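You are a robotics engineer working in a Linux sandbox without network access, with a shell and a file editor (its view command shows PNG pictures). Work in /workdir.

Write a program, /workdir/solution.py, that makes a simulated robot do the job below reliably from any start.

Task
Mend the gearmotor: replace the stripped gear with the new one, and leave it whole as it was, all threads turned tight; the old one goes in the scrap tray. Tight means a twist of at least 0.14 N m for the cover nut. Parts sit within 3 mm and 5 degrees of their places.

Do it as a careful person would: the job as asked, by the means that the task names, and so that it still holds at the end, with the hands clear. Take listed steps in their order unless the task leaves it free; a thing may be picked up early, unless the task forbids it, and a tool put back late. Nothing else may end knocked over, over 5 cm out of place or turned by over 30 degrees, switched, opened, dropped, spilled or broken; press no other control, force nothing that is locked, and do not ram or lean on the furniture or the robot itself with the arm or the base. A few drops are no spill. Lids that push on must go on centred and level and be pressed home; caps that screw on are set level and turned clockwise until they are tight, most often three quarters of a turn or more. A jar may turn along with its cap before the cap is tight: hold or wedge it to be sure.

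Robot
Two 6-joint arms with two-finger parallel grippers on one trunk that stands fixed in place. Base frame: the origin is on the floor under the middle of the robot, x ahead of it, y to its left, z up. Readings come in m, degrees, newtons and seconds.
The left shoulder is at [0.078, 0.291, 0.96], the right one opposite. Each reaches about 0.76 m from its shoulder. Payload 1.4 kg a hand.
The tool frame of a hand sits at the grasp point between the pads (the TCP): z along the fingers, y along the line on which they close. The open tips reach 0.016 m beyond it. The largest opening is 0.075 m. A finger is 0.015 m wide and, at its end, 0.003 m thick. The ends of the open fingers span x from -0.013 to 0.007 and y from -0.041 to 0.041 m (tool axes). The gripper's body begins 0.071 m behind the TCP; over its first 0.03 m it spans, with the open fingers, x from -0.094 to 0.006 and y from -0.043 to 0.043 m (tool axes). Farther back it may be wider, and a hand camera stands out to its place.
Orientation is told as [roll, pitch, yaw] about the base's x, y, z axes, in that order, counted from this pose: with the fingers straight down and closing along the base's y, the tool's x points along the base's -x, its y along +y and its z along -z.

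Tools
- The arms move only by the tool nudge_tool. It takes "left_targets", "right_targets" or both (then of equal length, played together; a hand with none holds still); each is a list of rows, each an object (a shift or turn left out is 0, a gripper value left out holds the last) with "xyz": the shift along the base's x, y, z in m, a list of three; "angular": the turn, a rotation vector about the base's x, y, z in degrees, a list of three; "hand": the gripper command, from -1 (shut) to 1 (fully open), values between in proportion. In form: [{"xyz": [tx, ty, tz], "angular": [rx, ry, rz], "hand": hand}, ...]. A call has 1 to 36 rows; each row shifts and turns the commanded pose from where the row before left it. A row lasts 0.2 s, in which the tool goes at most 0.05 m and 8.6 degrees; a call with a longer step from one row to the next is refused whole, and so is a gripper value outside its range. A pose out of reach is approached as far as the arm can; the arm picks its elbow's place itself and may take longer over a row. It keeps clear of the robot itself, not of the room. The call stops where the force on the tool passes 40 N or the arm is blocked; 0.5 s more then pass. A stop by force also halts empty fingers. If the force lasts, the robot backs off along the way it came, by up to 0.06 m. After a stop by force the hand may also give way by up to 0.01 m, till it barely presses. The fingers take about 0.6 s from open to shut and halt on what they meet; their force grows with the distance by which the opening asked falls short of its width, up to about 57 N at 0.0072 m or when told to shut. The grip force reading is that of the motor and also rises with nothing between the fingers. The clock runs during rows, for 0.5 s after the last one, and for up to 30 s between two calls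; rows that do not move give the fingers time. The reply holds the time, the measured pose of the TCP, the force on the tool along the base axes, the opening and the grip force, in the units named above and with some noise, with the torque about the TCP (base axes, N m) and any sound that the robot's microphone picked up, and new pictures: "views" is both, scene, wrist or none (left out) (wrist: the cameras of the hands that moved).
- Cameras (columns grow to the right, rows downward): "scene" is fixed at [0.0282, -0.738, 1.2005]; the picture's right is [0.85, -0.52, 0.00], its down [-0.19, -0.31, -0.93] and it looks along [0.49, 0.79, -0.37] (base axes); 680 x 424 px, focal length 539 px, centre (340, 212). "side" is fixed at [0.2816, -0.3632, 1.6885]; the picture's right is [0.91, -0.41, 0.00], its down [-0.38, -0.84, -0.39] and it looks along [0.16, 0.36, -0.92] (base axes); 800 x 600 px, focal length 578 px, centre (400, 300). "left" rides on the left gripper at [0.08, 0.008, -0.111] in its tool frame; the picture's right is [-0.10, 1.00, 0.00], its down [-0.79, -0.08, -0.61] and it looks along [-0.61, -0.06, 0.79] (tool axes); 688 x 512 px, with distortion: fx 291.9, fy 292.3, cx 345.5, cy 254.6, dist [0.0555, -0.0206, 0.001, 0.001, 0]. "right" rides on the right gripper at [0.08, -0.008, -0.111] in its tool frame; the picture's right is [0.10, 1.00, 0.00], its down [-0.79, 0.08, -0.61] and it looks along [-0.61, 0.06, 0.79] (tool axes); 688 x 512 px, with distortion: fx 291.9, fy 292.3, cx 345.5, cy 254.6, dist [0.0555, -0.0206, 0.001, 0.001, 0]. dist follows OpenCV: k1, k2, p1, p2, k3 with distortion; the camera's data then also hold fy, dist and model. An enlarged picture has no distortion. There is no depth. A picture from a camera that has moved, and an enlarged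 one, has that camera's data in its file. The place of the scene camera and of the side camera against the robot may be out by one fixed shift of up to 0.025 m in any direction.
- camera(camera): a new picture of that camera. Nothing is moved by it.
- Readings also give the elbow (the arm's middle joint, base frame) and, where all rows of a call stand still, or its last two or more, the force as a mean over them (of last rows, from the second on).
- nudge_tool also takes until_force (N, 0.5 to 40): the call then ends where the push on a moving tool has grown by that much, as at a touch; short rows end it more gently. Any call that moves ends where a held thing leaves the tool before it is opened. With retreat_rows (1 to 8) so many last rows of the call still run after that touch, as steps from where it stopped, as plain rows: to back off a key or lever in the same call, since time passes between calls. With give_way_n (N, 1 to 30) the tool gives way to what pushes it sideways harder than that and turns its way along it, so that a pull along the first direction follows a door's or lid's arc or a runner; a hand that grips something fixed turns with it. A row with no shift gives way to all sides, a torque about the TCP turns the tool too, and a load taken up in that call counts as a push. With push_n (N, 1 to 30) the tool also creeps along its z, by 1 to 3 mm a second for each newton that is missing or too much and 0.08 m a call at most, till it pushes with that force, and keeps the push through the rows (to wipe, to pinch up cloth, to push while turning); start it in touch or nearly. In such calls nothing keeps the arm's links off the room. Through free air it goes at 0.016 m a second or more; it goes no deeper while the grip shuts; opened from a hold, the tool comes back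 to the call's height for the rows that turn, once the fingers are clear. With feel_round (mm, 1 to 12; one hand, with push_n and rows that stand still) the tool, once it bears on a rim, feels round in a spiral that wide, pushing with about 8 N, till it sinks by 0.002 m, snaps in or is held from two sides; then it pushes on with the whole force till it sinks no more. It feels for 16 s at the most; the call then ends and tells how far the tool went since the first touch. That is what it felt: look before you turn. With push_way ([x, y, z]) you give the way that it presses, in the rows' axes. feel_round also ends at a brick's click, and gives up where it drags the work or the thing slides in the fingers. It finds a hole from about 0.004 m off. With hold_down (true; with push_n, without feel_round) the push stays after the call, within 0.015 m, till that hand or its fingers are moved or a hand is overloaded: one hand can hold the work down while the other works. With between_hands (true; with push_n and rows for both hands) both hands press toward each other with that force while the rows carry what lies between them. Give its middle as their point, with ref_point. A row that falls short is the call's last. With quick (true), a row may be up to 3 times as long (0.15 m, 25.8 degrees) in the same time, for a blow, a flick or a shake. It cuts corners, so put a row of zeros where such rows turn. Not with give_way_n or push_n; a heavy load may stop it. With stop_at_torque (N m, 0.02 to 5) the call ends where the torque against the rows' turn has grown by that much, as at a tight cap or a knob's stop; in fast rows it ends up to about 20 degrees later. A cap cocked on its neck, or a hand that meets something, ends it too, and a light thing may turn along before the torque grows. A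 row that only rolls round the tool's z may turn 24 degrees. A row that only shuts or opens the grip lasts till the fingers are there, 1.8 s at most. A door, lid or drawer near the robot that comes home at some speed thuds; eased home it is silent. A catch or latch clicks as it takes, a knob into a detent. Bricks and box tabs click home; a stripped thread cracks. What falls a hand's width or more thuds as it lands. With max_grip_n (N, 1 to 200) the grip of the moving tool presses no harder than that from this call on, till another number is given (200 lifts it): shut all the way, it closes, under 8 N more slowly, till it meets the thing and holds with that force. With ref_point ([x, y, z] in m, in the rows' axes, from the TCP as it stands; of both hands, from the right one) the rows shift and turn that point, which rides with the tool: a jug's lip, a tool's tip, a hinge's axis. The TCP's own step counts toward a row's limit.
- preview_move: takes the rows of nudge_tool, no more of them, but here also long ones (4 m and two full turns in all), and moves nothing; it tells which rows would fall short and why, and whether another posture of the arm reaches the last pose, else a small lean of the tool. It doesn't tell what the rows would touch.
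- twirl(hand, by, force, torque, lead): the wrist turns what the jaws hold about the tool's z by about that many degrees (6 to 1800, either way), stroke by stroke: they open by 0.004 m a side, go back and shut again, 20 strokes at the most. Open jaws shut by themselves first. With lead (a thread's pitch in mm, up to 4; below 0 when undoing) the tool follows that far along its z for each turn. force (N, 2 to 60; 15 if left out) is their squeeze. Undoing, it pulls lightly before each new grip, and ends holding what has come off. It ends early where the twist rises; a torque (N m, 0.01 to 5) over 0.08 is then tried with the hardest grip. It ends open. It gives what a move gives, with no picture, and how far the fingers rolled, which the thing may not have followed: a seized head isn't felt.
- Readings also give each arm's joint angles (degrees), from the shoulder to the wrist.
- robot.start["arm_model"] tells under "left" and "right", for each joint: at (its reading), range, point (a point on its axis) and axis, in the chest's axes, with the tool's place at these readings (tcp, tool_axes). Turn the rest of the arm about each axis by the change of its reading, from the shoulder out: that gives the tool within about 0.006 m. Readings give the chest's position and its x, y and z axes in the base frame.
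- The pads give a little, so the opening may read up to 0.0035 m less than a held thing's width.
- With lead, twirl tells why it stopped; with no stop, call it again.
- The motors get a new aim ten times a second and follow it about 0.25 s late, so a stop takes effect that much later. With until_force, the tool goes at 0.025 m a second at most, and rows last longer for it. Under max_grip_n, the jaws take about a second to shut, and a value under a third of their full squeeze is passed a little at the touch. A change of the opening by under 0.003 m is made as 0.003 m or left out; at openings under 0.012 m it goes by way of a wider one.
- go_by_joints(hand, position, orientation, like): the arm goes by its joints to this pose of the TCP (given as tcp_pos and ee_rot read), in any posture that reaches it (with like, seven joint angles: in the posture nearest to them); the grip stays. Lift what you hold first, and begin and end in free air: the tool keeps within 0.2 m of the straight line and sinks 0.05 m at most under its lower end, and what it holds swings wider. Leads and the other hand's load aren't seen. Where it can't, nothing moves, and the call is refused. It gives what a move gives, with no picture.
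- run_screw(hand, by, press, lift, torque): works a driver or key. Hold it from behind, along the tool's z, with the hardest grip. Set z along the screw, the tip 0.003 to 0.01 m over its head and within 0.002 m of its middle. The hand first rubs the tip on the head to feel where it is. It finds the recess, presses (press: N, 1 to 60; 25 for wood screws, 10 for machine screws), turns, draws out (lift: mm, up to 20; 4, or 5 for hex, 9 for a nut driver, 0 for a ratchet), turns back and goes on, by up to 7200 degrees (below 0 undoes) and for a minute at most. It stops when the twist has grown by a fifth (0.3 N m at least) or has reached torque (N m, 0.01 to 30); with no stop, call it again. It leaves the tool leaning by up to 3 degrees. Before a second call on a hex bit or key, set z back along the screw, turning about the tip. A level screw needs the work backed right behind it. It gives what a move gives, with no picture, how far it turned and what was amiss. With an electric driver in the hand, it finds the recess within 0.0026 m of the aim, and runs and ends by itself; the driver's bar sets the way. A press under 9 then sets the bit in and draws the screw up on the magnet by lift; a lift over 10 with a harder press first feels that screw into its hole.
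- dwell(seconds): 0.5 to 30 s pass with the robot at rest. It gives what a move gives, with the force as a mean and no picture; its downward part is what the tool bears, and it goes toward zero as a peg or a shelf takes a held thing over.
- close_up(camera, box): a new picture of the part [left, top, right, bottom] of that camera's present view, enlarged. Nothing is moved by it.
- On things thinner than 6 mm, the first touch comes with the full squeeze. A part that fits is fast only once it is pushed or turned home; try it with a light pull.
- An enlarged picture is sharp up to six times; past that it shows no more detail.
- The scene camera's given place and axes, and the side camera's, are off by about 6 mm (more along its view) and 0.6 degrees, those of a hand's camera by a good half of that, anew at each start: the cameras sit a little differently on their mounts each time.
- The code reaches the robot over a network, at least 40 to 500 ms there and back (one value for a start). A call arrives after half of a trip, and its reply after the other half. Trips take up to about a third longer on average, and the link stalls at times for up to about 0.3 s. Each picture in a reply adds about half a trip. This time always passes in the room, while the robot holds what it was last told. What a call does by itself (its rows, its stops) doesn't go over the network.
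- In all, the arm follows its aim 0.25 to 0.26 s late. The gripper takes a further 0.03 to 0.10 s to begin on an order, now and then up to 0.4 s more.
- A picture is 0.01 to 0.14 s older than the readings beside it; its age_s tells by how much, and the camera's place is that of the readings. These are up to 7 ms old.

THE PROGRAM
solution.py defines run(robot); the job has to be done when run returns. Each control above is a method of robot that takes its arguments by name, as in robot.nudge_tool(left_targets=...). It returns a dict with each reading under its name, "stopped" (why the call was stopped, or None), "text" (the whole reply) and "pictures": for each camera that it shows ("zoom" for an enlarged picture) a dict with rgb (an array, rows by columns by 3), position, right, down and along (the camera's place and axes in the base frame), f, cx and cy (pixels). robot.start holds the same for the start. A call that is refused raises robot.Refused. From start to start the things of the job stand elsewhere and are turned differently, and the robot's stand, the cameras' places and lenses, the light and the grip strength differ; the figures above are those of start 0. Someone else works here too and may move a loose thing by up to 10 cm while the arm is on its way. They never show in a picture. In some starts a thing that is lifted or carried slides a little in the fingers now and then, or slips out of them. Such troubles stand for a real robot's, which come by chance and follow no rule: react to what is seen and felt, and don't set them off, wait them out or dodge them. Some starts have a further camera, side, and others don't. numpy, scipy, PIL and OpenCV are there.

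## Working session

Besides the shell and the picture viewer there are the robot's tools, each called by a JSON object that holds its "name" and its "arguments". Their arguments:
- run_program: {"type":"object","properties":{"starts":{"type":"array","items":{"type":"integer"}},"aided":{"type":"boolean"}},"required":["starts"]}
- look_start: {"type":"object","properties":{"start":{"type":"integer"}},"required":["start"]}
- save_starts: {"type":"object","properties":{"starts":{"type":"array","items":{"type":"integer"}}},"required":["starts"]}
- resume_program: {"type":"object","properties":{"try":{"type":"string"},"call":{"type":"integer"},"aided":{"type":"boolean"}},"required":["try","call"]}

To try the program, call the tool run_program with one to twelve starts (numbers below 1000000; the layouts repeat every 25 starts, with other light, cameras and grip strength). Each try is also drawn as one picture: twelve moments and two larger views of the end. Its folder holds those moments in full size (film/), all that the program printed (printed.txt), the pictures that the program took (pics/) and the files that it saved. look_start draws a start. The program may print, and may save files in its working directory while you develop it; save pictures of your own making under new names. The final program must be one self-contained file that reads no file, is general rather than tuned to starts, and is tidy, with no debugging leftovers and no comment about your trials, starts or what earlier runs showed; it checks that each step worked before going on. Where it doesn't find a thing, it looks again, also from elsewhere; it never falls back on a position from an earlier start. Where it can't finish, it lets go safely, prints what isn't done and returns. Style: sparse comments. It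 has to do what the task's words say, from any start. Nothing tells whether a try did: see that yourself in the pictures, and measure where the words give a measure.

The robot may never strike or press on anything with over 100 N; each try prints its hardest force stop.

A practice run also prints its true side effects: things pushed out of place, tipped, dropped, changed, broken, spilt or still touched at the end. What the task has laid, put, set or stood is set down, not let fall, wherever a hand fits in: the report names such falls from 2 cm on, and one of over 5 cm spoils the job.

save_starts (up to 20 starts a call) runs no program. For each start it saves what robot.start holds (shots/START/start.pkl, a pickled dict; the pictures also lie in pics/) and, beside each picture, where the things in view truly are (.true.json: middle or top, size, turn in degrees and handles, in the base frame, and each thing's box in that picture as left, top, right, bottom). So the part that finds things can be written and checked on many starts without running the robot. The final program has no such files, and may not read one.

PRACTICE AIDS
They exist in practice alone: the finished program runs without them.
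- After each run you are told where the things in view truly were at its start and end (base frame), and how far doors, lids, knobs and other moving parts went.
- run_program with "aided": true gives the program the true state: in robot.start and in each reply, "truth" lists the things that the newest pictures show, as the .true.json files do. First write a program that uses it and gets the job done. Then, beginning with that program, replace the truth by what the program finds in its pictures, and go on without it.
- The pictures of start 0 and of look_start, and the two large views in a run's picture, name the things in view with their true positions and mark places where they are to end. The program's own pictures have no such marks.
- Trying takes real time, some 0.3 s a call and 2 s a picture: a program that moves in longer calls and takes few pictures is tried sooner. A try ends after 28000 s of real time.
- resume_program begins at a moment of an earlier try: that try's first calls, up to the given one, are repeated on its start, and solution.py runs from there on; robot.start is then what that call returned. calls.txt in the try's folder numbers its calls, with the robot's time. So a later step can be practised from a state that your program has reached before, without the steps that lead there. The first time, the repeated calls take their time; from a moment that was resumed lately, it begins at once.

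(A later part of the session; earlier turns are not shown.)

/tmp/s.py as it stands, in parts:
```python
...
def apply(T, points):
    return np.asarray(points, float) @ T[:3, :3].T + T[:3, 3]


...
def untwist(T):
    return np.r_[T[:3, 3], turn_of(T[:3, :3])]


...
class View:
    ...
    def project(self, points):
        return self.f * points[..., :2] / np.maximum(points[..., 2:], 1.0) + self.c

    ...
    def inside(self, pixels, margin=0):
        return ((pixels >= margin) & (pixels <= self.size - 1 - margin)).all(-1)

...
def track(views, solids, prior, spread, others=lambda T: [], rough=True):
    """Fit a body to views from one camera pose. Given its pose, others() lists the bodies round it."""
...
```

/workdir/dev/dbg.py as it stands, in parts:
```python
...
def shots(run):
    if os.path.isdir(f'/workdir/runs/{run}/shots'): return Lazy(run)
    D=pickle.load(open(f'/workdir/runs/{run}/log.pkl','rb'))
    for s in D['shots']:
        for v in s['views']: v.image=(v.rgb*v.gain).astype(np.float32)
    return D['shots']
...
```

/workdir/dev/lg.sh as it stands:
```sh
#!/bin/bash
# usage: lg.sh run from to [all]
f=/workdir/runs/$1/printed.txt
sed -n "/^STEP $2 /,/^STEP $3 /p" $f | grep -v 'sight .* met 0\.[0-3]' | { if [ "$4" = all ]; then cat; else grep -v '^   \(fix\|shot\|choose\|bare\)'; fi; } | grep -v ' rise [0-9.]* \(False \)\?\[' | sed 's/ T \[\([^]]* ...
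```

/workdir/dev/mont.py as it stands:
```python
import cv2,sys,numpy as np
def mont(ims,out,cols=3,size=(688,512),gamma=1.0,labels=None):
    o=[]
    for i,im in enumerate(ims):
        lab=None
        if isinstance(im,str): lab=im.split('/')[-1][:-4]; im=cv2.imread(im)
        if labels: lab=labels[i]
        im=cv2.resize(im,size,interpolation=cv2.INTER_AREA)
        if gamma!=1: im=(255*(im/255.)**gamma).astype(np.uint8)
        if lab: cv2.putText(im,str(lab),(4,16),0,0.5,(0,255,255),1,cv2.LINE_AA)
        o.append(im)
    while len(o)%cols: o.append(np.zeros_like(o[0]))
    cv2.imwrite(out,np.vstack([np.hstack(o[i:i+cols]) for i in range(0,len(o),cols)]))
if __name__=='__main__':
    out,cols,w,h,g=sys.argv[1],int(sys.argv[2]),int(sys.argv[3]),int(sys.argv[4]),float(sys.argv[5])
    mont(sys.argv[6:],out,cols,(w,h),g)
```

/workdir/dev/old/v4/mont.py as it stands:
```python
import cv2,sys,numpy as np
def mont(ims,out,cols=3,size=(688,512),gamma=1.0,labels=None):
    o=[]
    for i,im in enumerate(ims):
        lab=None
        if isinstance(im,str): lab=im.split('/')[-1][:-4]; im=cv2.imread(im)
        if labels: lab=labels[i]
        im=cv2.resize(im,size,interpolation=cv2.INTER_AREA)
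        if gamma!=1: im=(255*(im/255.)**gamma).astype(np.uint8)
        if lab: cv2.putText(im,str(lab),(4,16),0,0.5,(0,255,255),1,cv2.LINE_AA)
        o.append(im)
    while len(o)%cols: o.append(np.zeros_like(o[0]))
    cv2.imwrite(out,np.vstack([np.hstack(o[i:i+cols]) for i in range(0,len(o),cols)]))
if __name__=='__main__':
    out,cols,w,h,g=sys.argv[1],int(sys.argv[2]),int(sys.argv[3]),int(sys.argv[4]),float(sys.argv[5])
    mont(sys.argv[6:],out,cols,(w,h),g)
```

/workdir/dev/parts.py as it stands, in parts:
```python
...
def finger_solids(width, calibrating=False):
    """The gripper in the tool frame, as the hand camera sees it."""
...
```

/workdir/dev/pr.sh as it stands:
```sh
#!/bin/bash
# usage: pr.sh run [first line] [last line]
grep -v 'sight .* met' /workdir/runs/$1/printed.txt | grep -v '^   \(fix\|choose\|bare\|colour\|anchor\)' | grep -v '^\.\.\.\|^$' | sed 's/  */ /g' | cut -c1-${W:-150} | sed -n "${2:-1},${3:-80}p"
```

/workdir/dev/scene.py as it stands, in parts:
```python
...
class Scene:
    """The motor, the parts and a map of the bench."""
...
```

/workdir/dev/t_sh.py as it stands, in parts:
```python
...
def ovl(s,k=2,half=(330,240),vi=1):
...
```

```bash
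cd /workdir/dev; W=190 bash lg.sh 036_start124 13 14 all | grep -v '^ choose'; cat t_sh.py keep.py; ls ../runs/036_start124
```

```text
STEP 13 call 415 real 2224
== refit cover at 667.3
 fix left True 0.75 maha 4.2 dtool [-0.6 0.47 1.57] [0.04 0.03 0.21] [-21. 1. 126. 51. 87. 64.]
 shot 50 over cover
 sight cover met 0.91 d [ 2.69 -0.6 0.7 -0.61 0.39 1.03]
 colour 1.0
 fix left False wide 0.65 maha 4.7 dtool [0. 0. 0.] [0. 0. 0.] [-22. 17. 136. 25. 87. 63.]
 shot 51 over cover
 sight cover met 0.9 d [ 1.71 -2.48 0.9 -0.02 0.05 -0.02]
 682.2 l at cover [-157.71 -160.98 11.64] w 19.6 F [-2.5 -1. 3.4] T[ 0.04 -0.07 0.02] 
 683.7 l gripped [-157.89 -160.23 12.04] w 7.2 F [-0.3 -0.8 2. ] T[0.21 0.04 0. ] 
 fix left True 0.55 maha 3.5 dtool [-0.17 -1.01 1.61] [-0.34 -0.08 0.15] [-32. 49. 56. 74. 87. 54.]
 shot 52 held cover
 sight cover met 0.87 d [-0.88 0.82 1.05 -0.01 0.35 0.05]
 694.1 l pushed -0.7 [ 2.14 1.13 115.89] w 7.2 F [ 2.3 -0.3 4.2] T[-0.2 0.02 -0.03] 
 696.5 l pushed -1.0 [ 1.08 1.43 115.61] w 7.2 F [1. 0.3 3.7] T[-0.24 0.03 0. ] 
 703.7 l spiral -0.8 [ 2.65 1.99 115.47] w 7.2 F [0.3 0.1 4.3] T[-0.28 0.04 -0.06] 
 fix left True 0.6 maha 1.7 dtool [ 0.28 -1.11 0.3 ] [-0.25 -0.09 -0.03] [-32. 49. 57. 72. 87. 54.]
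 shot 53 held cover
 sight cover met 0.74 d [ 0.56 -0.1 0.69 -0.98 -0.15 -0.04]
 709.1 l pushed -0.0 [ 1.68 1.46 116.62] w 7.2 F [-0.9 -0.9 3. ] T[-0.23 0.01 0. ] 
 721.7 l spiral -0.1 [ 2.43 2.9 116.2 ] w 7.2 F [-3.5 2. 2.2] T[-0.15 -0.03 -0.01] 
 fix left True 0.64 maha 0.9 dtool [-0.31 -0.16 0.31] [-0.04 0.03 0.01] [-32. 48. 59. 71. 87. 54.]
 shot 54 held cover
 sight cover met 0.91 d [-1.08 -0.02 0.59 0. -1.19 -0.06]
 727.1 l pushed 1.5 [ 0.14 2.71 118.46] w 7.2 F [ 1.3 -0.7 4. ] T[-0.25 0.01 -0.03] 
 739.7 l spiral 1.1 [ 1.38 1.95 117.7 ] w 7.2 F [-1.9 0.5 3.1] T[-0.19 0.02 -0.02] 
 fix left True 0.77 maha 0.5 dtool [ 0.11 0.16 -0.02] [ 0. 0.01 -0.03] [-33. 49. 57. 73. 89. 53.]
 shot 55 held cover
 sight cover met 0.89 d [-0.25 -0.05 0.51 -0.31 -0.14 0.01]
 745.1 l pushed 1.5 [ 0.81 1.95 118.21] w 7.2 F [0.2 0. 4.5] T[-0.23 0.04 -0.04] 
 764.6 l spiral -5.2 [ -0.34 1.19 111.7 ] w 7.2 F [ 1.1 -2.4 2. ] T[ 0.2 0. -0.02] 
 766.2 l waggle 9.7 by 0: 15.6 [ -0.41 1.27 108.8 ] w 7.2 F [ 0.3 -1.9 4.4] T[0.17 0.05 0.02] 
 771.6 l waggle 9.7 by 1: 15.6 [ -0.39 1.63 108.79] w 7.2 F [ 0.8 -1.3 4.6] T[0.03 0.05 0.01] 
 776.9 l waggle 9.7 by 2: 15.7 [ -0.23 2.12 108.77] w 7.2 F [ 1.1 -1. 3.9] T[-0.01 0.04 -0.06] 
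 782.3 l waggle 9.7 by 3: 15.8 [ -0.2 2.62 108.87] w 7.2 F [ 0.7 -1.7 5.3] T[-0.04 0.02 -0.09] 
Trouble: the cover would not go down.
 fix left True 0.86 maha 9.4 dtool [ 0.16 3.12 -1.36] [0.48 0.17 0.61] [-48. 41. 70. 67. 89. 39.]
 shot 56 hover cover
 bare 0.05 18 of 740
 fix left True 0.81 maha 1.6 dtool [ 0.44 0.62 -0.17] [ 0.13 -0.06 -0.03] [-49. 38. 74. 65. 89. 38.]
 shot 57 hover cover
 bare 0.03 15 of 740
 fix left True 0.77 maha 0.3 dtool [-0.03 0.08 -0.24] [ 0.03 0.02 -0.03] [-50. 36. 77. 64. 88. 36.]
 shot 58 hover cover
 bare 0.05 11 of 740
 fix left True 0.78 maha 1.2 dtool [ 0.04 0.72 -0.07] [0.1 0.03 0.15] [-52. 34. 80. 63. 89. 35.]
 shot 59 hover cover
 bare 0.03 12 of 740
 798.0 l down 5 [ 69.51 -135.14 3.15] w 7.2 F [-0.1 -1.3 3.8] T[0.08 0.08 0.01] 
 fix left True 0.71 maha 3.9 dtool [-0.31 0.19 1.39] [-0.05 0.07 -0.05] [-51. 34. 81. 62. 87. 36.]
 shot 60 over cover
 sight cover met 0.9 d [ 0.69 1.42 0.61 -0.62 0.1 -0.23]
 colour 0.99
 fix left True 0.72 maha 16.7 dtool [-1.57 4.27 2.65] [0.73 0.25 0.24] [-51. 44. 90. 45. 87. 36.]
 shot 61 over cover
 sight cover met 0.81 d [-2.85 -3.21 1.14 -0.23 0.53 0.18]
 813.1 l at cover [ 66.86 -136.21 13.36] w 19.2 F [-0.9 0.8 3.3] T[ 0.03 0.03 -0.02] 
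 814.3 l gripped [ 67.27 -136.52 13.4 ] w 7.2 F [-1. 1. 1.5] T[ 0.05 -0.01 -0.03] 
 fix left True 0.91 maha 1.8 dtool [ 1.06 -1.08 0.1 ] [-0.23 -0.26 -0.1 ] [-33. 51. 53. 74. 86. 54.]
 shot 62 held cover
 sight cover met 0.76 d [ 1.1 0.05 1.14 -0.29 1.02 0.21]
 823.9 l pushed -9.5 [ 2.24 -0.5 107.24] w 7.2 F [ 1.1 -1.5 -0.9] T[-0.02 0.03 -0.03] 
 825.3 l waggle 9.7 by 0: 3.5 [ 2.25 -0.94 96.27] w 7.2 F [-0.1 -0.5 -1.1] T[-0.01 0. -0.01] 
 826.6 l waggle -1.0 by 0: 0.4 [ 2.3 -0.48 93.33] w 7.2 F [ 3.4 -4.5 4.6] T[0.57 0.04 0.15] 
 fix left True 0.68 maha 6.3 dtool [0.18 1.42 0.43] [ 0.23 -0.06 0.11] [-32. 48. 60. 69. 86. 54.]
 shot 63 over cover
 seat 0.83 3.4
STEP 14 call 503 real 2724
from dbg import *
import sys
def ovl(s,k=2,half=(330,240),vi=1):
    sc=Scene(); P={p.name:p for p in sc.parts}
    name=s['tag'].split(' ',1)[1]; p=P[name]; v=s['views'][vi]
    M=inv(s['eye'])@s['motor']; hand=[(finger_solids(v.width),inv(s['camera']))]
    B={n:(P[n].solids,inv(s['eye'])@W) for n,(st,W) in s['parts'].items() if W is not None}
    if s['held']: B[s['held']]=(P[s['held']].solids,inv(s['camera'])@s['hold'])
    if name not in B or s['tag'].startswith(('search','hover')): return overlay(v,[(sc.frame,M,hand+list(B.values()))],1)
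    T=B[name][1]
    im=overlay(v,[(sc.frame,M,hand+list(B.values())),(p.solids,T,hand+[(sc.frame,M)]+[b for n,b in B.items() if n!=name])],k)
    return crop(im,v,apply(T,Z*0),k,half)
if __name__=='__main__':
    if len(sys.argv)==2: print([(i,s['tag']) for i,s in enumerate(shots(sys.argv[1]))])
    else:
        L=[]
        for x in sys.argv[1:]:
            if '_' in x: S=shots(x); r=x
            else: L.append((f'{r[-7:]} {x} ',S[int(x)]))
        mont([ovl(s) for _,s in L],'/tmp/m1.png',min(3,len(L)) if len(L)!=4 else 2,(600,436),labels=[l+s['tag'] for l,s in L])
import os,pickle,copy,cv2
N=[0]
def keep_shot(h,arm,tag,views):
    os.makedirs('shots',exist_ok=True); print('   shot',N[0],tag); small={}
    for v in views:
        if id(v) not in small:
            w=small[id(v)]=copy.copy(v); w.image=None; w.rgb=cv2.imencode('.png',v.rgb,[cv2.IMWRITE_PNG_COMPRESSION,1])[1]
    pickle.dump(dict(tag=tag,views=[small[id(v)] for v in views],eye=arm.eye(),camera=arm.camera,motor=h.scene.motor,held=arm.held and arm.held.name,hold=arm.hold,tool=arm.tool,side=arm.side,
        parts={p.name:(p.seated,h.scene.where(p)) for p in h.scene.parts}),open(f'shots/{N[0]}.pkl','wb')); N[0]+=1
calls.txt
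film
film.png
log.pkl
pics
printed.txt
shots
solution.py
state0.pkl
state1.pkl
state10.pkl
state11.pkl
state12.pkl
state13.pkl
state14.pkl
state15.pkl
state2.pkl
state3.pkl
state4.pkl
state5.pkl
state6.pkl
state7.pkl
state8.pkl
state9.pkl
```

```bash
cd /workdir/dev; python t_sh.py 036_start124 51 52 53 55 62 63; W=190 bash pr.sh 036_start124 1 12; grep anchor ../runs/036_*/printed.txt
```

```text
motor [446.61 92.74 740. ] -86.59256014189991
 shot 0 search new gear
 shot 1 search new gear
 found scrap tray [380.69 0.2 0.27] tilt 0.8
 found new gear [ 289.99 -161.51 -0.32] tilt 1.3
STEP 0 call 50 real 150
== remove first nut at 47.3
 stroke left 0 -131 99
 82.1 l rise 0.51 [-97.43 1.8 104.48] w 18.4 F [ 1.1 -1.5 0.9] T [ 0.1 -0.11 -0.05] 
 89.8 l rise 1.02 [-98.98 1.26 104.54] w 18.6 F [ 3.4 -1. -0.2] T [ 0.12 0.23 -0.05] 
 97.6 l rise 1.53 [-98.13 1.3 104.73] w 18.6 F [ 2.4 -1.2 1. ] T [ 0.11 0.12 -0.07] 
 105.2 l rise 2.04 [-98.11 1.56 104.48] w 18.4 F [-0.7 -1.1 0.2] T [ 0.1 -0.22 -0.04] 
../runs/036_start118/printed.txt:   anchor left True [  79.21    7.51 -112.25]
../runs/036_start118/printed.txt:   anchor right True [  79.86   -7.84 -112.78]
../runs/036_start124/printed.txt:   anchor left True [  89.17    7.69 -113.85]
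../runs/036_start124/printed.txt:   anchor right True [  81.07   -6.15 -108.7 ]
../runs/036_start127/printed.txt:   anchor left True [  78.4     7.41 -116.22]
../runs/036_start127/printed.txt:   anchor right False [  80.25   -9.56 -109.13]
../runs/036_start127/printed.txt:   anchor right True
../runs/036_start130/printed.txt:   anchor left True [  84.64   10.45 -114.11]
../runs/036_start130/printed.txt:   anchor right True [  81.65  -12.03 -108.88]
../runs/036_start131/printed.txt:   anchor left True [  78.61    9.25 -111.8 ]
../runs/036_start131/printed.txt:   anchor right True [  84.75   -9.16 -111.84]
../runs/036_start134/printed.txt:   anchor left True [  78.12    9.09 -105.55]
../runs/036_start134/printed.txt:   anchor right True [  81.57   -8.68 -115.73]
../runs/036_start138/printed.txt:   anchor left True [  78.93    7.32 -109.96]
../runs/036_start138/printed.txt:   anchor right False [  80.94   -7.02 -112.84]
../runs/036_start138/printed.txt:   anchor right True
../runs/036_start141/printed.txt:   anchor left False [  76.77   10.17 -112.46]
../runs/036_start141/printed.txt:   anchor right True [  77.76   -9.55 -107.78]
../runs/036_start141/printed.txt:   anchor left False
../runs/036_start141/printed.txt:   anchor left True
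../runs/036_start142/printed.txt:   anchor left False [  80.72    5.4  -112.27]
../runs/036_start142/printed.txt:   anchor right True [  74.59   -9.26 -103.66]
../runs/036_start142/printed.txt:   anchor left True
../runs/036_start143/printed.txt:   anchor left True [  82.01    4.57 -110.91]
../runs/036_start143/printed.txt:   anchor right True [  80.89   -7.78 -110.56]
../runs/036_start146/printed.txt:   anchor left True [  78.7     9.56 -112.94]
../runs/036_start146/printed.txt:   anchor right True [  78.61   -9.07 -112.64]
../runs/036_start148/printed.txt:   anchor left True [  80.6    11.6  -115.07]
../runs/036_start148/printed.txt:   anchor right True [  84.39   -4.21 -114.43]
```

View /tmp/m1.png

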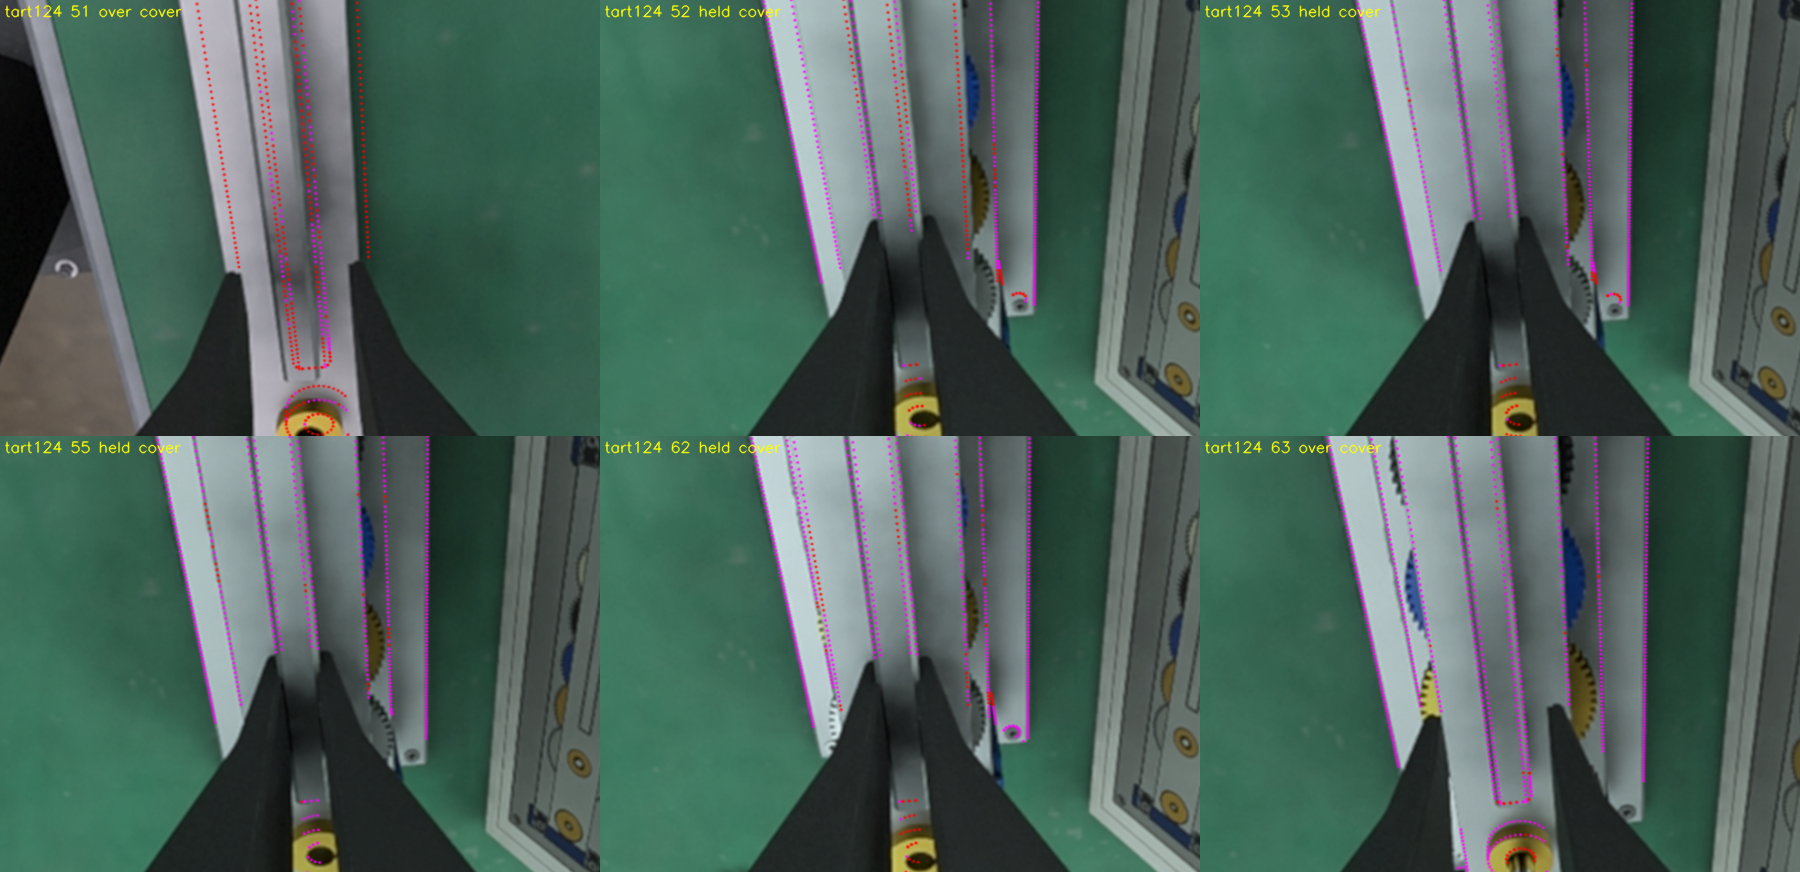

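```bash
cd /workdir/dev; cat dbg.py | head -60; cat > t_wide.py <<'EOF'
from dbg import *
import sys,glob
from multiprocessing import Pool
def one(run):
    out=[]
    for i,s in enumerate(shots(run)):
        if s['tag'].startswith('search'): continue
        sc=Scene(); P={p.name:p for p in sc.parts}; v=s['views'][0]
        M=inv(s['eye'])@s['motor']
        if v.inside(v.project(apply(M,sc.frame_points))).mean()<0.2: continue
        hand=[(finger_solids(v.width),inv(s['camera']))]
        if s['held']: hand.append((P[s['held']].solids,inv(s['camera'])@s['hold']))
        def others(T): return hand+[(P[n].solids,(T@inv(s['motor']) if st else inv(s['eye']))@W) for n,(st,W) in s['parts'].items() if W is not None and n!=s['held']]
        res=[]
        for w in (0.5,4):
            sp=np.diag([w]*3+[w*0.15]*3)**2
            T,info,met=track(s['views'],sc.frame,M,sp,others,rough=w>1)
            res.append((met,untwist(inv(M)@T)))
        if res[0][0].mean()<0.7 or res[1][0].mean()>res[0][0].mean()+0.08:
            out.append(f"{run} {i} {s['tag']:20s} narrow {res[0][0].round(2)} wide {res[1][0].round(2)} {res[1][1].round(1)}")
    return out
if __name__=='__main__':
    runs=[r.split('/')[-1] for r in sorted(glob.glob('/workdir/runs/036_*'))]
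    with Pool(4) as p:
        for o in p.map(one,runs): print('\n'.join(o))
EOF
nproc; time python t_wide.py | head -150
```

```text
import os,json,cv2,pickle,sys,numpy as np
from job import *
from mont import mont
np.set_printoptions(suppress=True,linewidth=200,precision=2)
def load(path):
    path=path[:-4] if path.endswith('.png') else path
    p=json.load(open(path+'.json')); p['rgb']=cv2.imread(path+'.png')[:,:,::-1]; return View(p)
class Lazy:
    def __init__(s,run): s.run=run; s.n=len(os.listdir(f'/workdir/runs/{run}/shots'))
    def __len__(s): return s.n
    def __getitem__(s,i):
        if i>=s.n: raise IndexError
        d=pickle.load(open(f'/workdir/runs/{s.run}/shots/{i}.pkl','rb'))
        for v in set(d['views']):
            v.rgb=cv2.imdecode(v.rgb,1); v.image=(v.rgb*v.gain).astype(np.float32)
        return d
def shots(run):
    if os.path.isdir(f'/workdir/runs/{run}/shots'): return Lazy(run)
    D=pickle.load(open(f'/workdir/runs/{run}/log.pkl','rb'))
    for s in D['shots']:
        for v in s['views']: v.image=(v.rgb*v.gain).astype(np.float32)
    return D['shots']
def overlay(view,items,k=2,gamma=0.8):
    im=cv2.resize(np.clip(view.image,0,255).astype(np.uint8)[:,:,::-1],None,fx=k,fy=k,interpolation=cv2.INTER_CUBIC)
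    if gamma!=1: im=(255*(im/255.)**gamma).astype(np.uint8)
    for solids,T,others in items:
        e=Edges(view,solids,T,others if callable(others) else (lambda T:others),4,4)
        if not len(e.points): continue
        settle([e],T,T,np.eye(6)*1e-8,[1])
        for p,w in zip(e.pixel,e.weight):
            cv2.circle(im,tuple(np.round(((p+0.5)*k-0.5)*16).astype(int)),14,(255,0,255) if w>0.45 else (0,0,255),-1,cv2.LINE_AA,4)
    return im
def crop(im,view,p,k,half):
    c=((view.project(p)+0.5)*k).astype(int)
    return cv2.getRectSubPix(im,(2*half[0],2*half[1]),(float(c[0]),float(c[1])))
2
036_start118 5 over cover           narrow [0.52 0.94] wide [0.78 0.95] [ 2.8 -0.  -0.1 -0.1  0.9 -0. ]
036_start118 12 hover output gear    narrow [0.75 0.62] wide [0.79 0.63] [-0.1  0.1 -0.6 -0.2  0.3  0.6]
036_start118 47 over gold gear       narrow [0.65 0.73] wide [0.68 0.85] [ 0.2  2.6 -2.6  2.4 -0.3 -0.1]
036_start118 48 over gold gear       narrow [0.39 0.92] wide [0.29 0.88] [-2.   0.3 -0.2  0.3 -0.2 -0.1]
036_start118 56 over output gear     narrow [0.5  0.57] wide [0.51 0.56] [-0.1 -0.5 -0.6 -0.7  0.5  0.8]
036_start118 74 over second nut      narrow [0.48 0.75] wide [0.46 0.74] [ 0.1 -1.4  0.8 -0.4  0.5  0.6]
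036_start124 4 over cover           narrow [0.34 0.93] wide [0.19 0.94] [ 2.5 -0.1 -0.2 -0.2  1.3 -0. ]
036_start124 5 over cover           narrow [0.39 0.92] wide [0.25 0.91] [ 6.8 -0.  -0.1 -0.1  0.9  0. ]
036_start124 12 hover output gear    narrow [0.61 0.73] wide [0.59 0.75] [-0.  -0.1 -0.1 -0.3 -0.1  0.1]
036_start124 21 hover black gear     narrow [0.66 0.62] wide [0.72 0.67] [ 2.8  1.2 -2.4 -0.2 -0.5 -0.5]
036_start124 22 over stripped gear   narrow [0.18 0.12] wide [0.41 0.3 ] [-3.8  2.7  4.6 -0.8 -0.2  0.9]
036_start124 23 over stripped gear   narrow [0.11 0.05] wide [0.38 0.59] [-4.3 -1.5  5.5 -0.4 -0.3 -0.7]
036_start124 26 over new gear        narrow [0.59 0.61] wide [0.54 0.61] [-7.2  3.6 -2.6 -0.5 -0.1  0.5]
036_start124 27 over new gear        narrow [0.47 0.66] wide [0.48 0.63] [ 1.  -0.9  0.8 -0.1  0.3  0. ]
036_start124 28 held new gear        narrow [0.47 0.65] wide [0.47 0.65] [ 0.  -0.1  0.1  0.  -0.1 -0.1]
036_start124 29 hover new gear       narrow [0.43 0.5 ] wide [0.44 0.52] [-2.9  0.5  3.5  0.8  0.3  0.1]
036_start124 30 over new gear        narrow [0.6  0.64] wide [0.42 0.7 ] [ 0.6  1.4  3.2  1.2 -0.7 -0.4]
036_start124 34 over black gear      narrow [0.61 0.59] wide [0.7  0.64] [ 2.4  0.9 -2.2 -0.4 -0.6 -0.5]
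036_start124 38 over blue gear       narrow [0.66 0.7 ] wide [0.63 0.68] [ 0.5 -0.   0.1 -0.1 -0.3 -0.1]
036_start124 39 over blue gear       narrow [0.72 0.65] wide [0.74 0.66] [-0.2  0.5 -0.9  0.1  0.4  0.2]
036_start124 42 over gold gear       narrow [0.59 0.65] wide [0.63 0.7 ] [-0.7  2.4 -1.4  2.9  0.9  0.7]
036_start124 43 over gold gear       narrow [0.39 0.81] wide [0.39 0.81] [-0.5 -0.1 -0.1 -0.6  0.1  0. ]
036_start124 46 over output gear     narrow [0.44 0.74] wide [0.46 0.73] [-0.1  0.1 -0.3 -0.1  0.5  0.4]
036_start124 47 over output gear     narrow [0.45 0.78] wide [0.62 0.86] [-0.1 -4.6 -0.4  0.4  0.2  0.4]
036_start124 51 over cover           narrow [0.58 0.48] wide [0.62 0.56] [ 2.   0.6  1.1 -0.4 -0.2  1. ]
036_start124 52 held cover           narrow [0.01 0.94] wide [0.3  0.91] [-2.2 -0.  -0.  -0.   0.8 -0. ]
036_start124 53 held cover           narrow [0.27 0.94] wide [0.32 0.91] [-3.5  0.   0.1  0.   0.5 -0. ]
036_start124 54 held cover           narrow [0.08 0.96] wide [0.46 0.95] [ 0.3 -0.  -0.2 -0.1  0.4  0. ]
036_start124 63 over cover           narrow [0.44 0.94] wide [0.48 0.93] [ 3.  -0.  -0.7 -0.1  1.2 -0. ]
036_start124 65 over first nut       narrow [0.7  0.65] wide [0.72 0.67] [ 0.2 -0.3  1.3  0.6 -0.1 -0.1]
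036_start124 69 over second nut      narrow [0.76 0.56] wide [0.77 0.57] [-0.1 -0.1  0.2  0.3  0.   0.1]
036_start127 39 over blue gear       narrow [0.78 0.62] wide [0.78 0.61] [ 0.1  0.3 -0.   0.3 -0.1 -0. ]
036_start127 53 held cover           narrow [0.   0.95] wide [0.   0.93] [-0.  -0.3  0.5  1.1 -0.1  0. ]
036_start127 54 over cover           narrow [0.   0.91] wide [0.   0.91] [-0.  -1.2  0.1 -0.4 -0.2 -0.1]
036_start127 56 over first nut       narrow [0.65 0.75] wide [0.55 0.78] [-0.   0.2  0.6  0.7 -0.1  0. ]
036_start130 6 hover cover          narrow [0.81 0.77] wide [0.82 0.95] [ 4.8  1.6 -3.7 -0.6  0.1 -0.5]
036_start130 23 over stripped gear   narrow [0.53 0.76] wide [0.53 0.76] [-0.  -0.   0.   0.  -0.  -0.1]
036_start130 25 over stripped gear   narrow [0.66 0.6 ] wide [0.68 0.61] [-4.   1.  -0.6 -0.5 -0.2  0.2]
036_start130 43 over output gear     narrow [0.6  0.77] wide [0.63 0.78] [-0.1 -0.6  0.2 -0.4  0.3  0.6]
036_start130 54 over second nut      narrow [0.56 0.72] wide [0.6  0.71] [ 0.  -0.9  2.7  0.1  0.8  0.2]
036_start130 55 over second nut      narrow [0.43 0.59] wide [0.47 0.74] [ 0.7  0.   0.3  0.9 -0.   0.2]
036_start131 24 hover stripped gear  narrow [0.65 0.69] wide [0.76 0.74] [-4.3  3.6 -2.5 -0.   0.6  0.8]
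036_start131 26 over stripped gear   narrow [0.63 0.6 ] wide [0.62 0.6 ] [ 0.7 -1.2  0.2 -0.2 -0.1  0.3]
036_start131 42 over gold gear       narrow [0.45 0.84] wide [0.58 0.82] [-0.6 -1.5  1.  -0.9 -0.1 -0.1]
036_start131 54 held cover           narrow [0.   0.99] wide [0. 1.] [ 0.  -0.9 -3.   0.8 -0.   0.1]
036_start131 55 over cover           narrow [0.56 0.95] wide [0.8  0.95] [-1.6 -0.  -0.4 -0.  -0.4 -0. ]
036_start134 24 over stripped gear   narrow [0.46 0.74] wide [0.46 0.75] [ 0.5 -0.9  0.3 -0.5 -0.  -0.1]
036_start134 39 over gold gear       narrow [0.55 0.8 ] wide [0.75 0.89] [ 4.4  3.3 -4.2  0.1  0.2  0.1]
036_start134 43 over output gear     narrow [0.48 0.78] wide [0.52 0.8 ] [ 0.   0.8 -0.2  0.7 -0.4 -0.4]
036_start134 44 over output gear     narrow [0.62 0.8 ] wide [0.84 0.81] [ 2.3 -3.5  2.  -0.6 -0.5 -0.3]
036_start134 49 held cover           narrow [0.05 0.98] wide [0.03 0.97] [ 0.4 -0.6 -1.2  0.3  0.8 -0.1]
036_start134 55 over first nut       narrow [0. 0.] wide [0. 0.] [0. 0. 0. 0. 0. 0.]
036_start138 5 over cover           narrow [0.01 0.92] wide [0.01 0.93] [-0.6 -0.1 -0.3 -0.2  0.8  0. ]
036_start138 9 hover output gear    narrow [0.59 0.7 ] wide [0.59 0.71] [-0.2  0.3 -0.2  0.  -0.1  0.1]
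036_start138 22 over stripped gear   narrow [0.57 0.62] wide [0.57 0.65] [-2.9  1.9 -2.1 -0.2  0.3  0.7]
036_start138 23 over stripped gear   narrow [0.43 0.73] wide [0.43 0.73] [-0.1 -0.9  0.2 -0.9  0.  -0.1]
036_start138 24 hover stripped gear  narrow [0.59 0.58] wide [0.83 0.93] [ 4.3 -0.2 -0.5 -0.5 -0.2 -0.2]
036_start138 26 over new gear        narrow [0.72 0.62] wide [0.71 0.74] [-1.   4.1 -3.6  0.8 -0.  -0.4]
036_start138 27 over new gear        narrow [0.58 0.66] wide [0.58 0.74] [ 0.1 -1.1 -0.1 -0.8 -0.1  0.2]
036_start138 30 over black gear      narrow [0.71 0.68] wide [0.73 0.69] [ 0.2  0.3 -0.5  0.1 -0.3 -0.3]
036_start138 38 over gold gear       narrow [0.63 0.79] wide [0.75 0.91] [ 4.3  3.6 -4.9 -0.2 -0.1  0. ]
036_start138 42 over output gear     narrow [0.42 0.77] wide [0.43 0.81] [-3.   3.1 -3.8 -0.3 -0.  -0.1]
036_start138 43 over output gear     narrow [0.57 0.69] wide [0.56 0.7 ] [-0.5  0.1 -0.3 -0.3 -0.1 -0.1]
036_start138 47 over cover           narrow [0.   0.94] wide [0.   0.91] [-0.3 -2.1  3.1 -0.3  0.5  0.2]
036_start138 48 held cover           narrow [0.1  0.95] wide [0.05 0.95] [ 0.8 -0.1 -2.3  0.6  0.6 -0. ]
036_start138 55 over second nut      narrow [0.66 0.7 ] wide [0.67 0.7 ] [-0.2 -0.6  0.7  0.1  0.1  0.1]
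036_start141 4 over cover           narrow [0.42 0.94] wide [0.58 0.93] [-1.5  0.1 -0.3  0.3 -0.3  0. ]
036_start141 37 over black gear      narrow [0.69 0.69] wide [0.76 0.74] [ 1.2  1.1 -1.4 -0.4 -0.6 -0.6]
036_start141 38 over black gear      narrow [0.28 0.66] wide [0.31 0.79] [ 0.8  1.6 -1.1 -1.  -0.2  0.2]
036_start141 41 over blue gear       narrow [0.56 0.75] wide [0.61 0.77] [-0.1  0.3  0.1  0.7 -0.1  0. ]
036_start141 53 over cover           narrow [0.5  0.87] wide [0.62 0.85] [-0.6  0.3  0.9  0.   0.9 -0.2]
036_start141 55 held cover           narrow [0.   0.95] wide [0.   0.95] [ 0.  -1.9 -1.7  0.8  0.2  0.1]
036_start141 57 over first nut       narrow [0.7  0.65] wide [0.73 0.68] [ 0.3 -0.7  0.8  0.5 -0.3 -0.4]
036_start141 58 over first nut       narrow [0.48 0.8 ] wide [0.6  0.83] [ 0.5 -1.5  1.1 -0.5 -0.6 -0.7]
036_start142 3 hover second nut     narrow [0.68 0.65] wide [0.74 0.7 ] [-0.2  0.4  1.5  0.8  0.9  0.2]
036_start142 4 over cover           narrow [0.43 0.95] wide [0.73 0.94] [-2.9  0.  -0.1  0.2 -0.3  0. ]
036_start142 24 over stripped gear   narrow [0.56 0.73] wide [0.62 0.72] [-0.5 -0.3  0.6  0.4 -0.1  0. ]
036_start143 19 hover blue gear      narrow [0.67 0.63] wide [0.65 0.71] [ 0.3  0.7 -0.5 -0.   0.4  0.1]
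036_start143 22 hover black gear     narrow [0.68 0.62] wide [0.73 0.64] [ 1.   1.5 -1.9  0.5 -0.6 -0.7]
036_start143 37 over black gear      narrow [0.71 0.64] wide [0.71 0.61] [ 0.1  0.3 -0.3  0.1 -0.1 -0.1]
036_start143 38 over black gear      narrow [0.56 0.8 ] wide [0.58 0.8 ] [ 2.6  1.9 -1.4 -0.4 -0.   0. ]
036_start143 41 over blue gear       narrow [0.58 0.77] wide [0.59 0.74] [ 0.5  0.9 -1.1  0.3  0.4  0.1]
036_start143 57 over first nut       narrow [0.68 0.72] wide [0.67 0.77] [ 0.   0.4 -2.  -0.6  0.9  0.1]
036_start146 4 over cover           narrow [0.31 0.97] wide [0.54 0.97] [ 1.6 -0.  -0.2 -0.   0.6 -0. ]
036_start146 35 over gold gear       narrow [0.59 0.83] wide [0.78 0.91] [ 4.2  3.2 -4.5 -0.   0.1  0.1]
036_start146 39 over output gear     narrow [0.6  0.81] wide [0.69 0.89] [-3.7  3.8 -4.9 -0.7  0.1 -0.1]
036_start146 43 over cover           narrow [0.28 0.79] wide [0.61 0.89] [ 3.3  0.1 -3.1 -2.   0.1  0. ]
036_start148 15 hover blue gear      narrow [0.55 0.73] wide [0.54 0.74] [-0.1 -0.1  0.1  0.  -0.2 -0.2]
036_start148 20 over stripped gear   narrow [0.62 0.74] wide [0.62 0.74] [ 0.  -0.1  0.  -0.  -0.  -0. ]
036_start148 23 over new gear        narrow [0.62 0.71] wide [0.62 0.71] [ 0.  -0.1 -0.  -0.2 -0.1 -0.1]
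036_start148 24 over new gear        narrow [0.4  0.29] wide [0.44 0.41] [ 0.2  0.   0.7 -0.9 -0.   1.2]
036_start148 25 hover new gear       narrow [0.61 0.78] wide [0.6  0.76] [-0.  -0.6  0.  -0.6 -0.1 -0.2]
036_start148 26 over new gear        narrow [0.54 0.75] wide [0.53 0.74] [ 0.  -0.3  0.  -0.4 -0.1 -0.2]
036_start148 28 held new gear        narrow [0.64 0.74] wide [0.63 0.74] [ 0.   0.1  0.   0.1 -0.  -0. ]
036_start148 29 over new gear        narrow [0.61 0.74] wide [0.6  0.74] [0.  0.  0.  0.1 0.  0. ]
036_start148 31 over black gear      narrow [0.44 0.74] wide [0.44 0.75] [-0.1 -0.4  0.2 -0.2 -0.1 -0.1]
036_start148 39 over gold gear       narrow [0.56 0.78] wide [0.56 0.77] [-0.9  0.8 -0.4 -0.5  0.2  0.4]
036_start148 47 over cover           narrow [0.57 0.77] wide [0.63 0.81] [-0.9  0.1  0.7  0.7  0.   0.1]
real	2m29.635s
user	4m53.988s
sys	0m1.227s
```

```bash
cd /workdir/dev; cat > t_whole.py <<'EOF'
from t_sh import *
L=[]
for x in sys.argv[1:]:
    if '_' in x: S=shots(x); r=x
    else:
        s=S[int(x)]; s['tag']='search '+s['tag'].split(' ',1)[1]; L.append((f'{r[-7:]} {x} ',s))
mont([ovl(s,vi=0) for _,s in L],'/tmp/m1.png',min(3,len(L)) if len(L)!=4 else 2,(688,512),labels=[l+s['tag'] for l,s in L])
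EOF
python t_whole.py 036_start124 22 23 28 52 036_start127 53 036_start141 55; W=170 bash lg.sh 036_start124 7 9 all | grep -v choose | head -70
```

```text
STEP 7 call 251 real 1469
== scrap stripped gear at 434.8
 fix right False wide 0.52 maha 1.0 dtool [0. 0. 0.] [0. 0. 0.] [53. 51. 60. 32. 67. 32.]
 shot 22 over stripped gear
 fix right False wide 0.41 maha 3.6 dtool [0. 0. 0.] [0. 0. 0.] [53. 54. 66. 24. 67. 31.]
 shot 23 over stripped gear
 452.9 r at stripped gear [-60.37 1.61 68.71] w 22.6 F [ 0.4 -0.5 0.8] T[-0.03 0.05 0.01] 
 454.1 r gripped [-59.74 1.79 68.79] w 10.8 F [-1.1 -0.3 1.3] T[0.01 0.04 0.01] 
 455.9 r drawn [-56.38 0.03 65.93] w 10.8 F [-1.8 -1.1 -0.5] T[ 0. -0.03 0.01] 
 shot 24 hover stripped gear
 sight scrap tray met 0.67 d [-2.83 24.56 0.64 -0.84 0.38 -6.51]
 colour 1.0
 sight scrap tray met 0.68 d [ 9.51 26.63 0.75 -0.14 0.44 -16.88]
 colour 1.0
 sight scrap tray met 0.66 d [-11.06 22.09 0.63 -0.87 0.28 13.44]
 colour 1.0
 tray 0.68 [-1.03 -2.22 0.75 -0.2 0.42 -0.33]
 found scrap tray [381.73 2.43 0.75] tilt 0.5
 467.9 r down 5 [382.12 8.45 2.25] w 10.6 F [-0.3 -0.2 0.6] T[-0.01 -0.01 0.02] 
 shot 25 over stripped gear
 sight stripped gear met 0.86 d [ 1.48 1.19 4.23 -0.29 0.99 0. ]
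STEP 8 call 276 real 1597
== refit new gear at 471.4
 fix right True 0.6 maha 2.8 dtool [ 1.61 -1.23 1.24] [ 0.23 0.32 -0.22] [ 1. -11. 143. 32. 130. -68.]
 shot 26 over new gear
 sight new gear met 0.86 d [ 4.43 0.27 2.47 -0.94 0.44 -0. ]
 colour 0.68
 fix right True 0.57 maha 2.9 dtool [ 1.38 -0.29 0.39] [-0.32 -0.48 0.04] [ 2. 9. 153. 1. 129. -67.]
 shot 27 over new gear
 sight new gear met 0.86 d [ 1.67 0.07 1.29 -0.74 -0.21 0. ]
 484.1 r at new gear [ 288.92 -154.66 13.06] w 22.6 F [ 0.2 -0.9 0.9] T[ 0.06 -0.03 -0.01] 
 485.3 r gripped [ 288.49 -154.12 13.23] w 10.4 F [-1.6 -0.1 2.7] T[ 0.03 -0.07 -0.02] 
 fix right True 0.56 maha 8.4 dtool [ 1.44 -2.44 -7.35] [-0.66 0.4 -0.1 ] [53. 54. 64. 26. 67. 32.]
 shot 28 held new gear
Trouble: the new gear has shifted in the fingers.
 fix right False wide 0.47 maha 0.9 dtool [0. 0. 0.] [0. 0. 0.] [63. 35. 84. 38. 56. 57.]
 shot 29 hover new gear
 bare 0.52 0 of 163
 505.2 r down 5 [ -16.41 -104.43 2.58] w 10.4 F [-1.7 -2.4 3.3] T[-0.01 0.04 0.03] 
 fix left False wide 0.55 maha 4.9 dtool [0. 0. 0.] [0. 0. 0.] [-33. 20. 103. 46. 93. -36.]
 shot 30 over new gear
 sight new gear met 0.81 d [ 0.86 -3.4 1.03 -0.15 0.66 -0. ]
 colour 0.81
 fix left True 0.82 maha 17.9 dtool [ 3.64 -1.56 -4.55] [ 0.2 -0.18 -0.14] [-33. 32. 110. 28. 93. -36.]
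 shot 31 over new gear
 sight new gear met 0.87 d [ 0.91 0.53 -0.23 0.19 0.47 -0. ]
 524.5 l at new gear [ -13.52 -102.93 7.92] w 23.2 F [-0.6 -0.2 -0.3] T[-0.01 -0.04 0. ] 
 525.6 l gripped [ -13.02 -102.79 7.82] w 10.4 F [-0.7 -0.4 0.6] T[ 0.01 0. -0.05] 
 fix left True 0.84 maha 8.1 dtool [ 0.64 0.45 -1.26] [-0.4 -0.28 -0.08] [-22. 38. 84. 48. 80. 34.]
 shot 32 held new gear
 sight new gear met 0.79 d [ 0.11 -0.57 -0.1 -0.24 -0.38 -0. ]
 537.1 l pushed -6.5 [-56.62 0.04 61.53] w 10.4 F [ 0.2 -0.1 -0.5] T[ 0.01 0. -0.01] 
 538.7 l waggle -1.0 by 0: -0.4 [-56.5 -0.44 52.57] w 10.4 F [-0.8 -0.6 3.5] T[ 0.04 0.01 -0.01] 
 fix left True 0.83 maha 1.9 dtool [ 0.16 0.11 -0.65] [-0.03 -0.1 -0.02] [-22. 39. 84. 48. 81. 33.]
 shot 33 over new gear
 seat 0.76 0.0
STEP 9 call 322 real 1838
```

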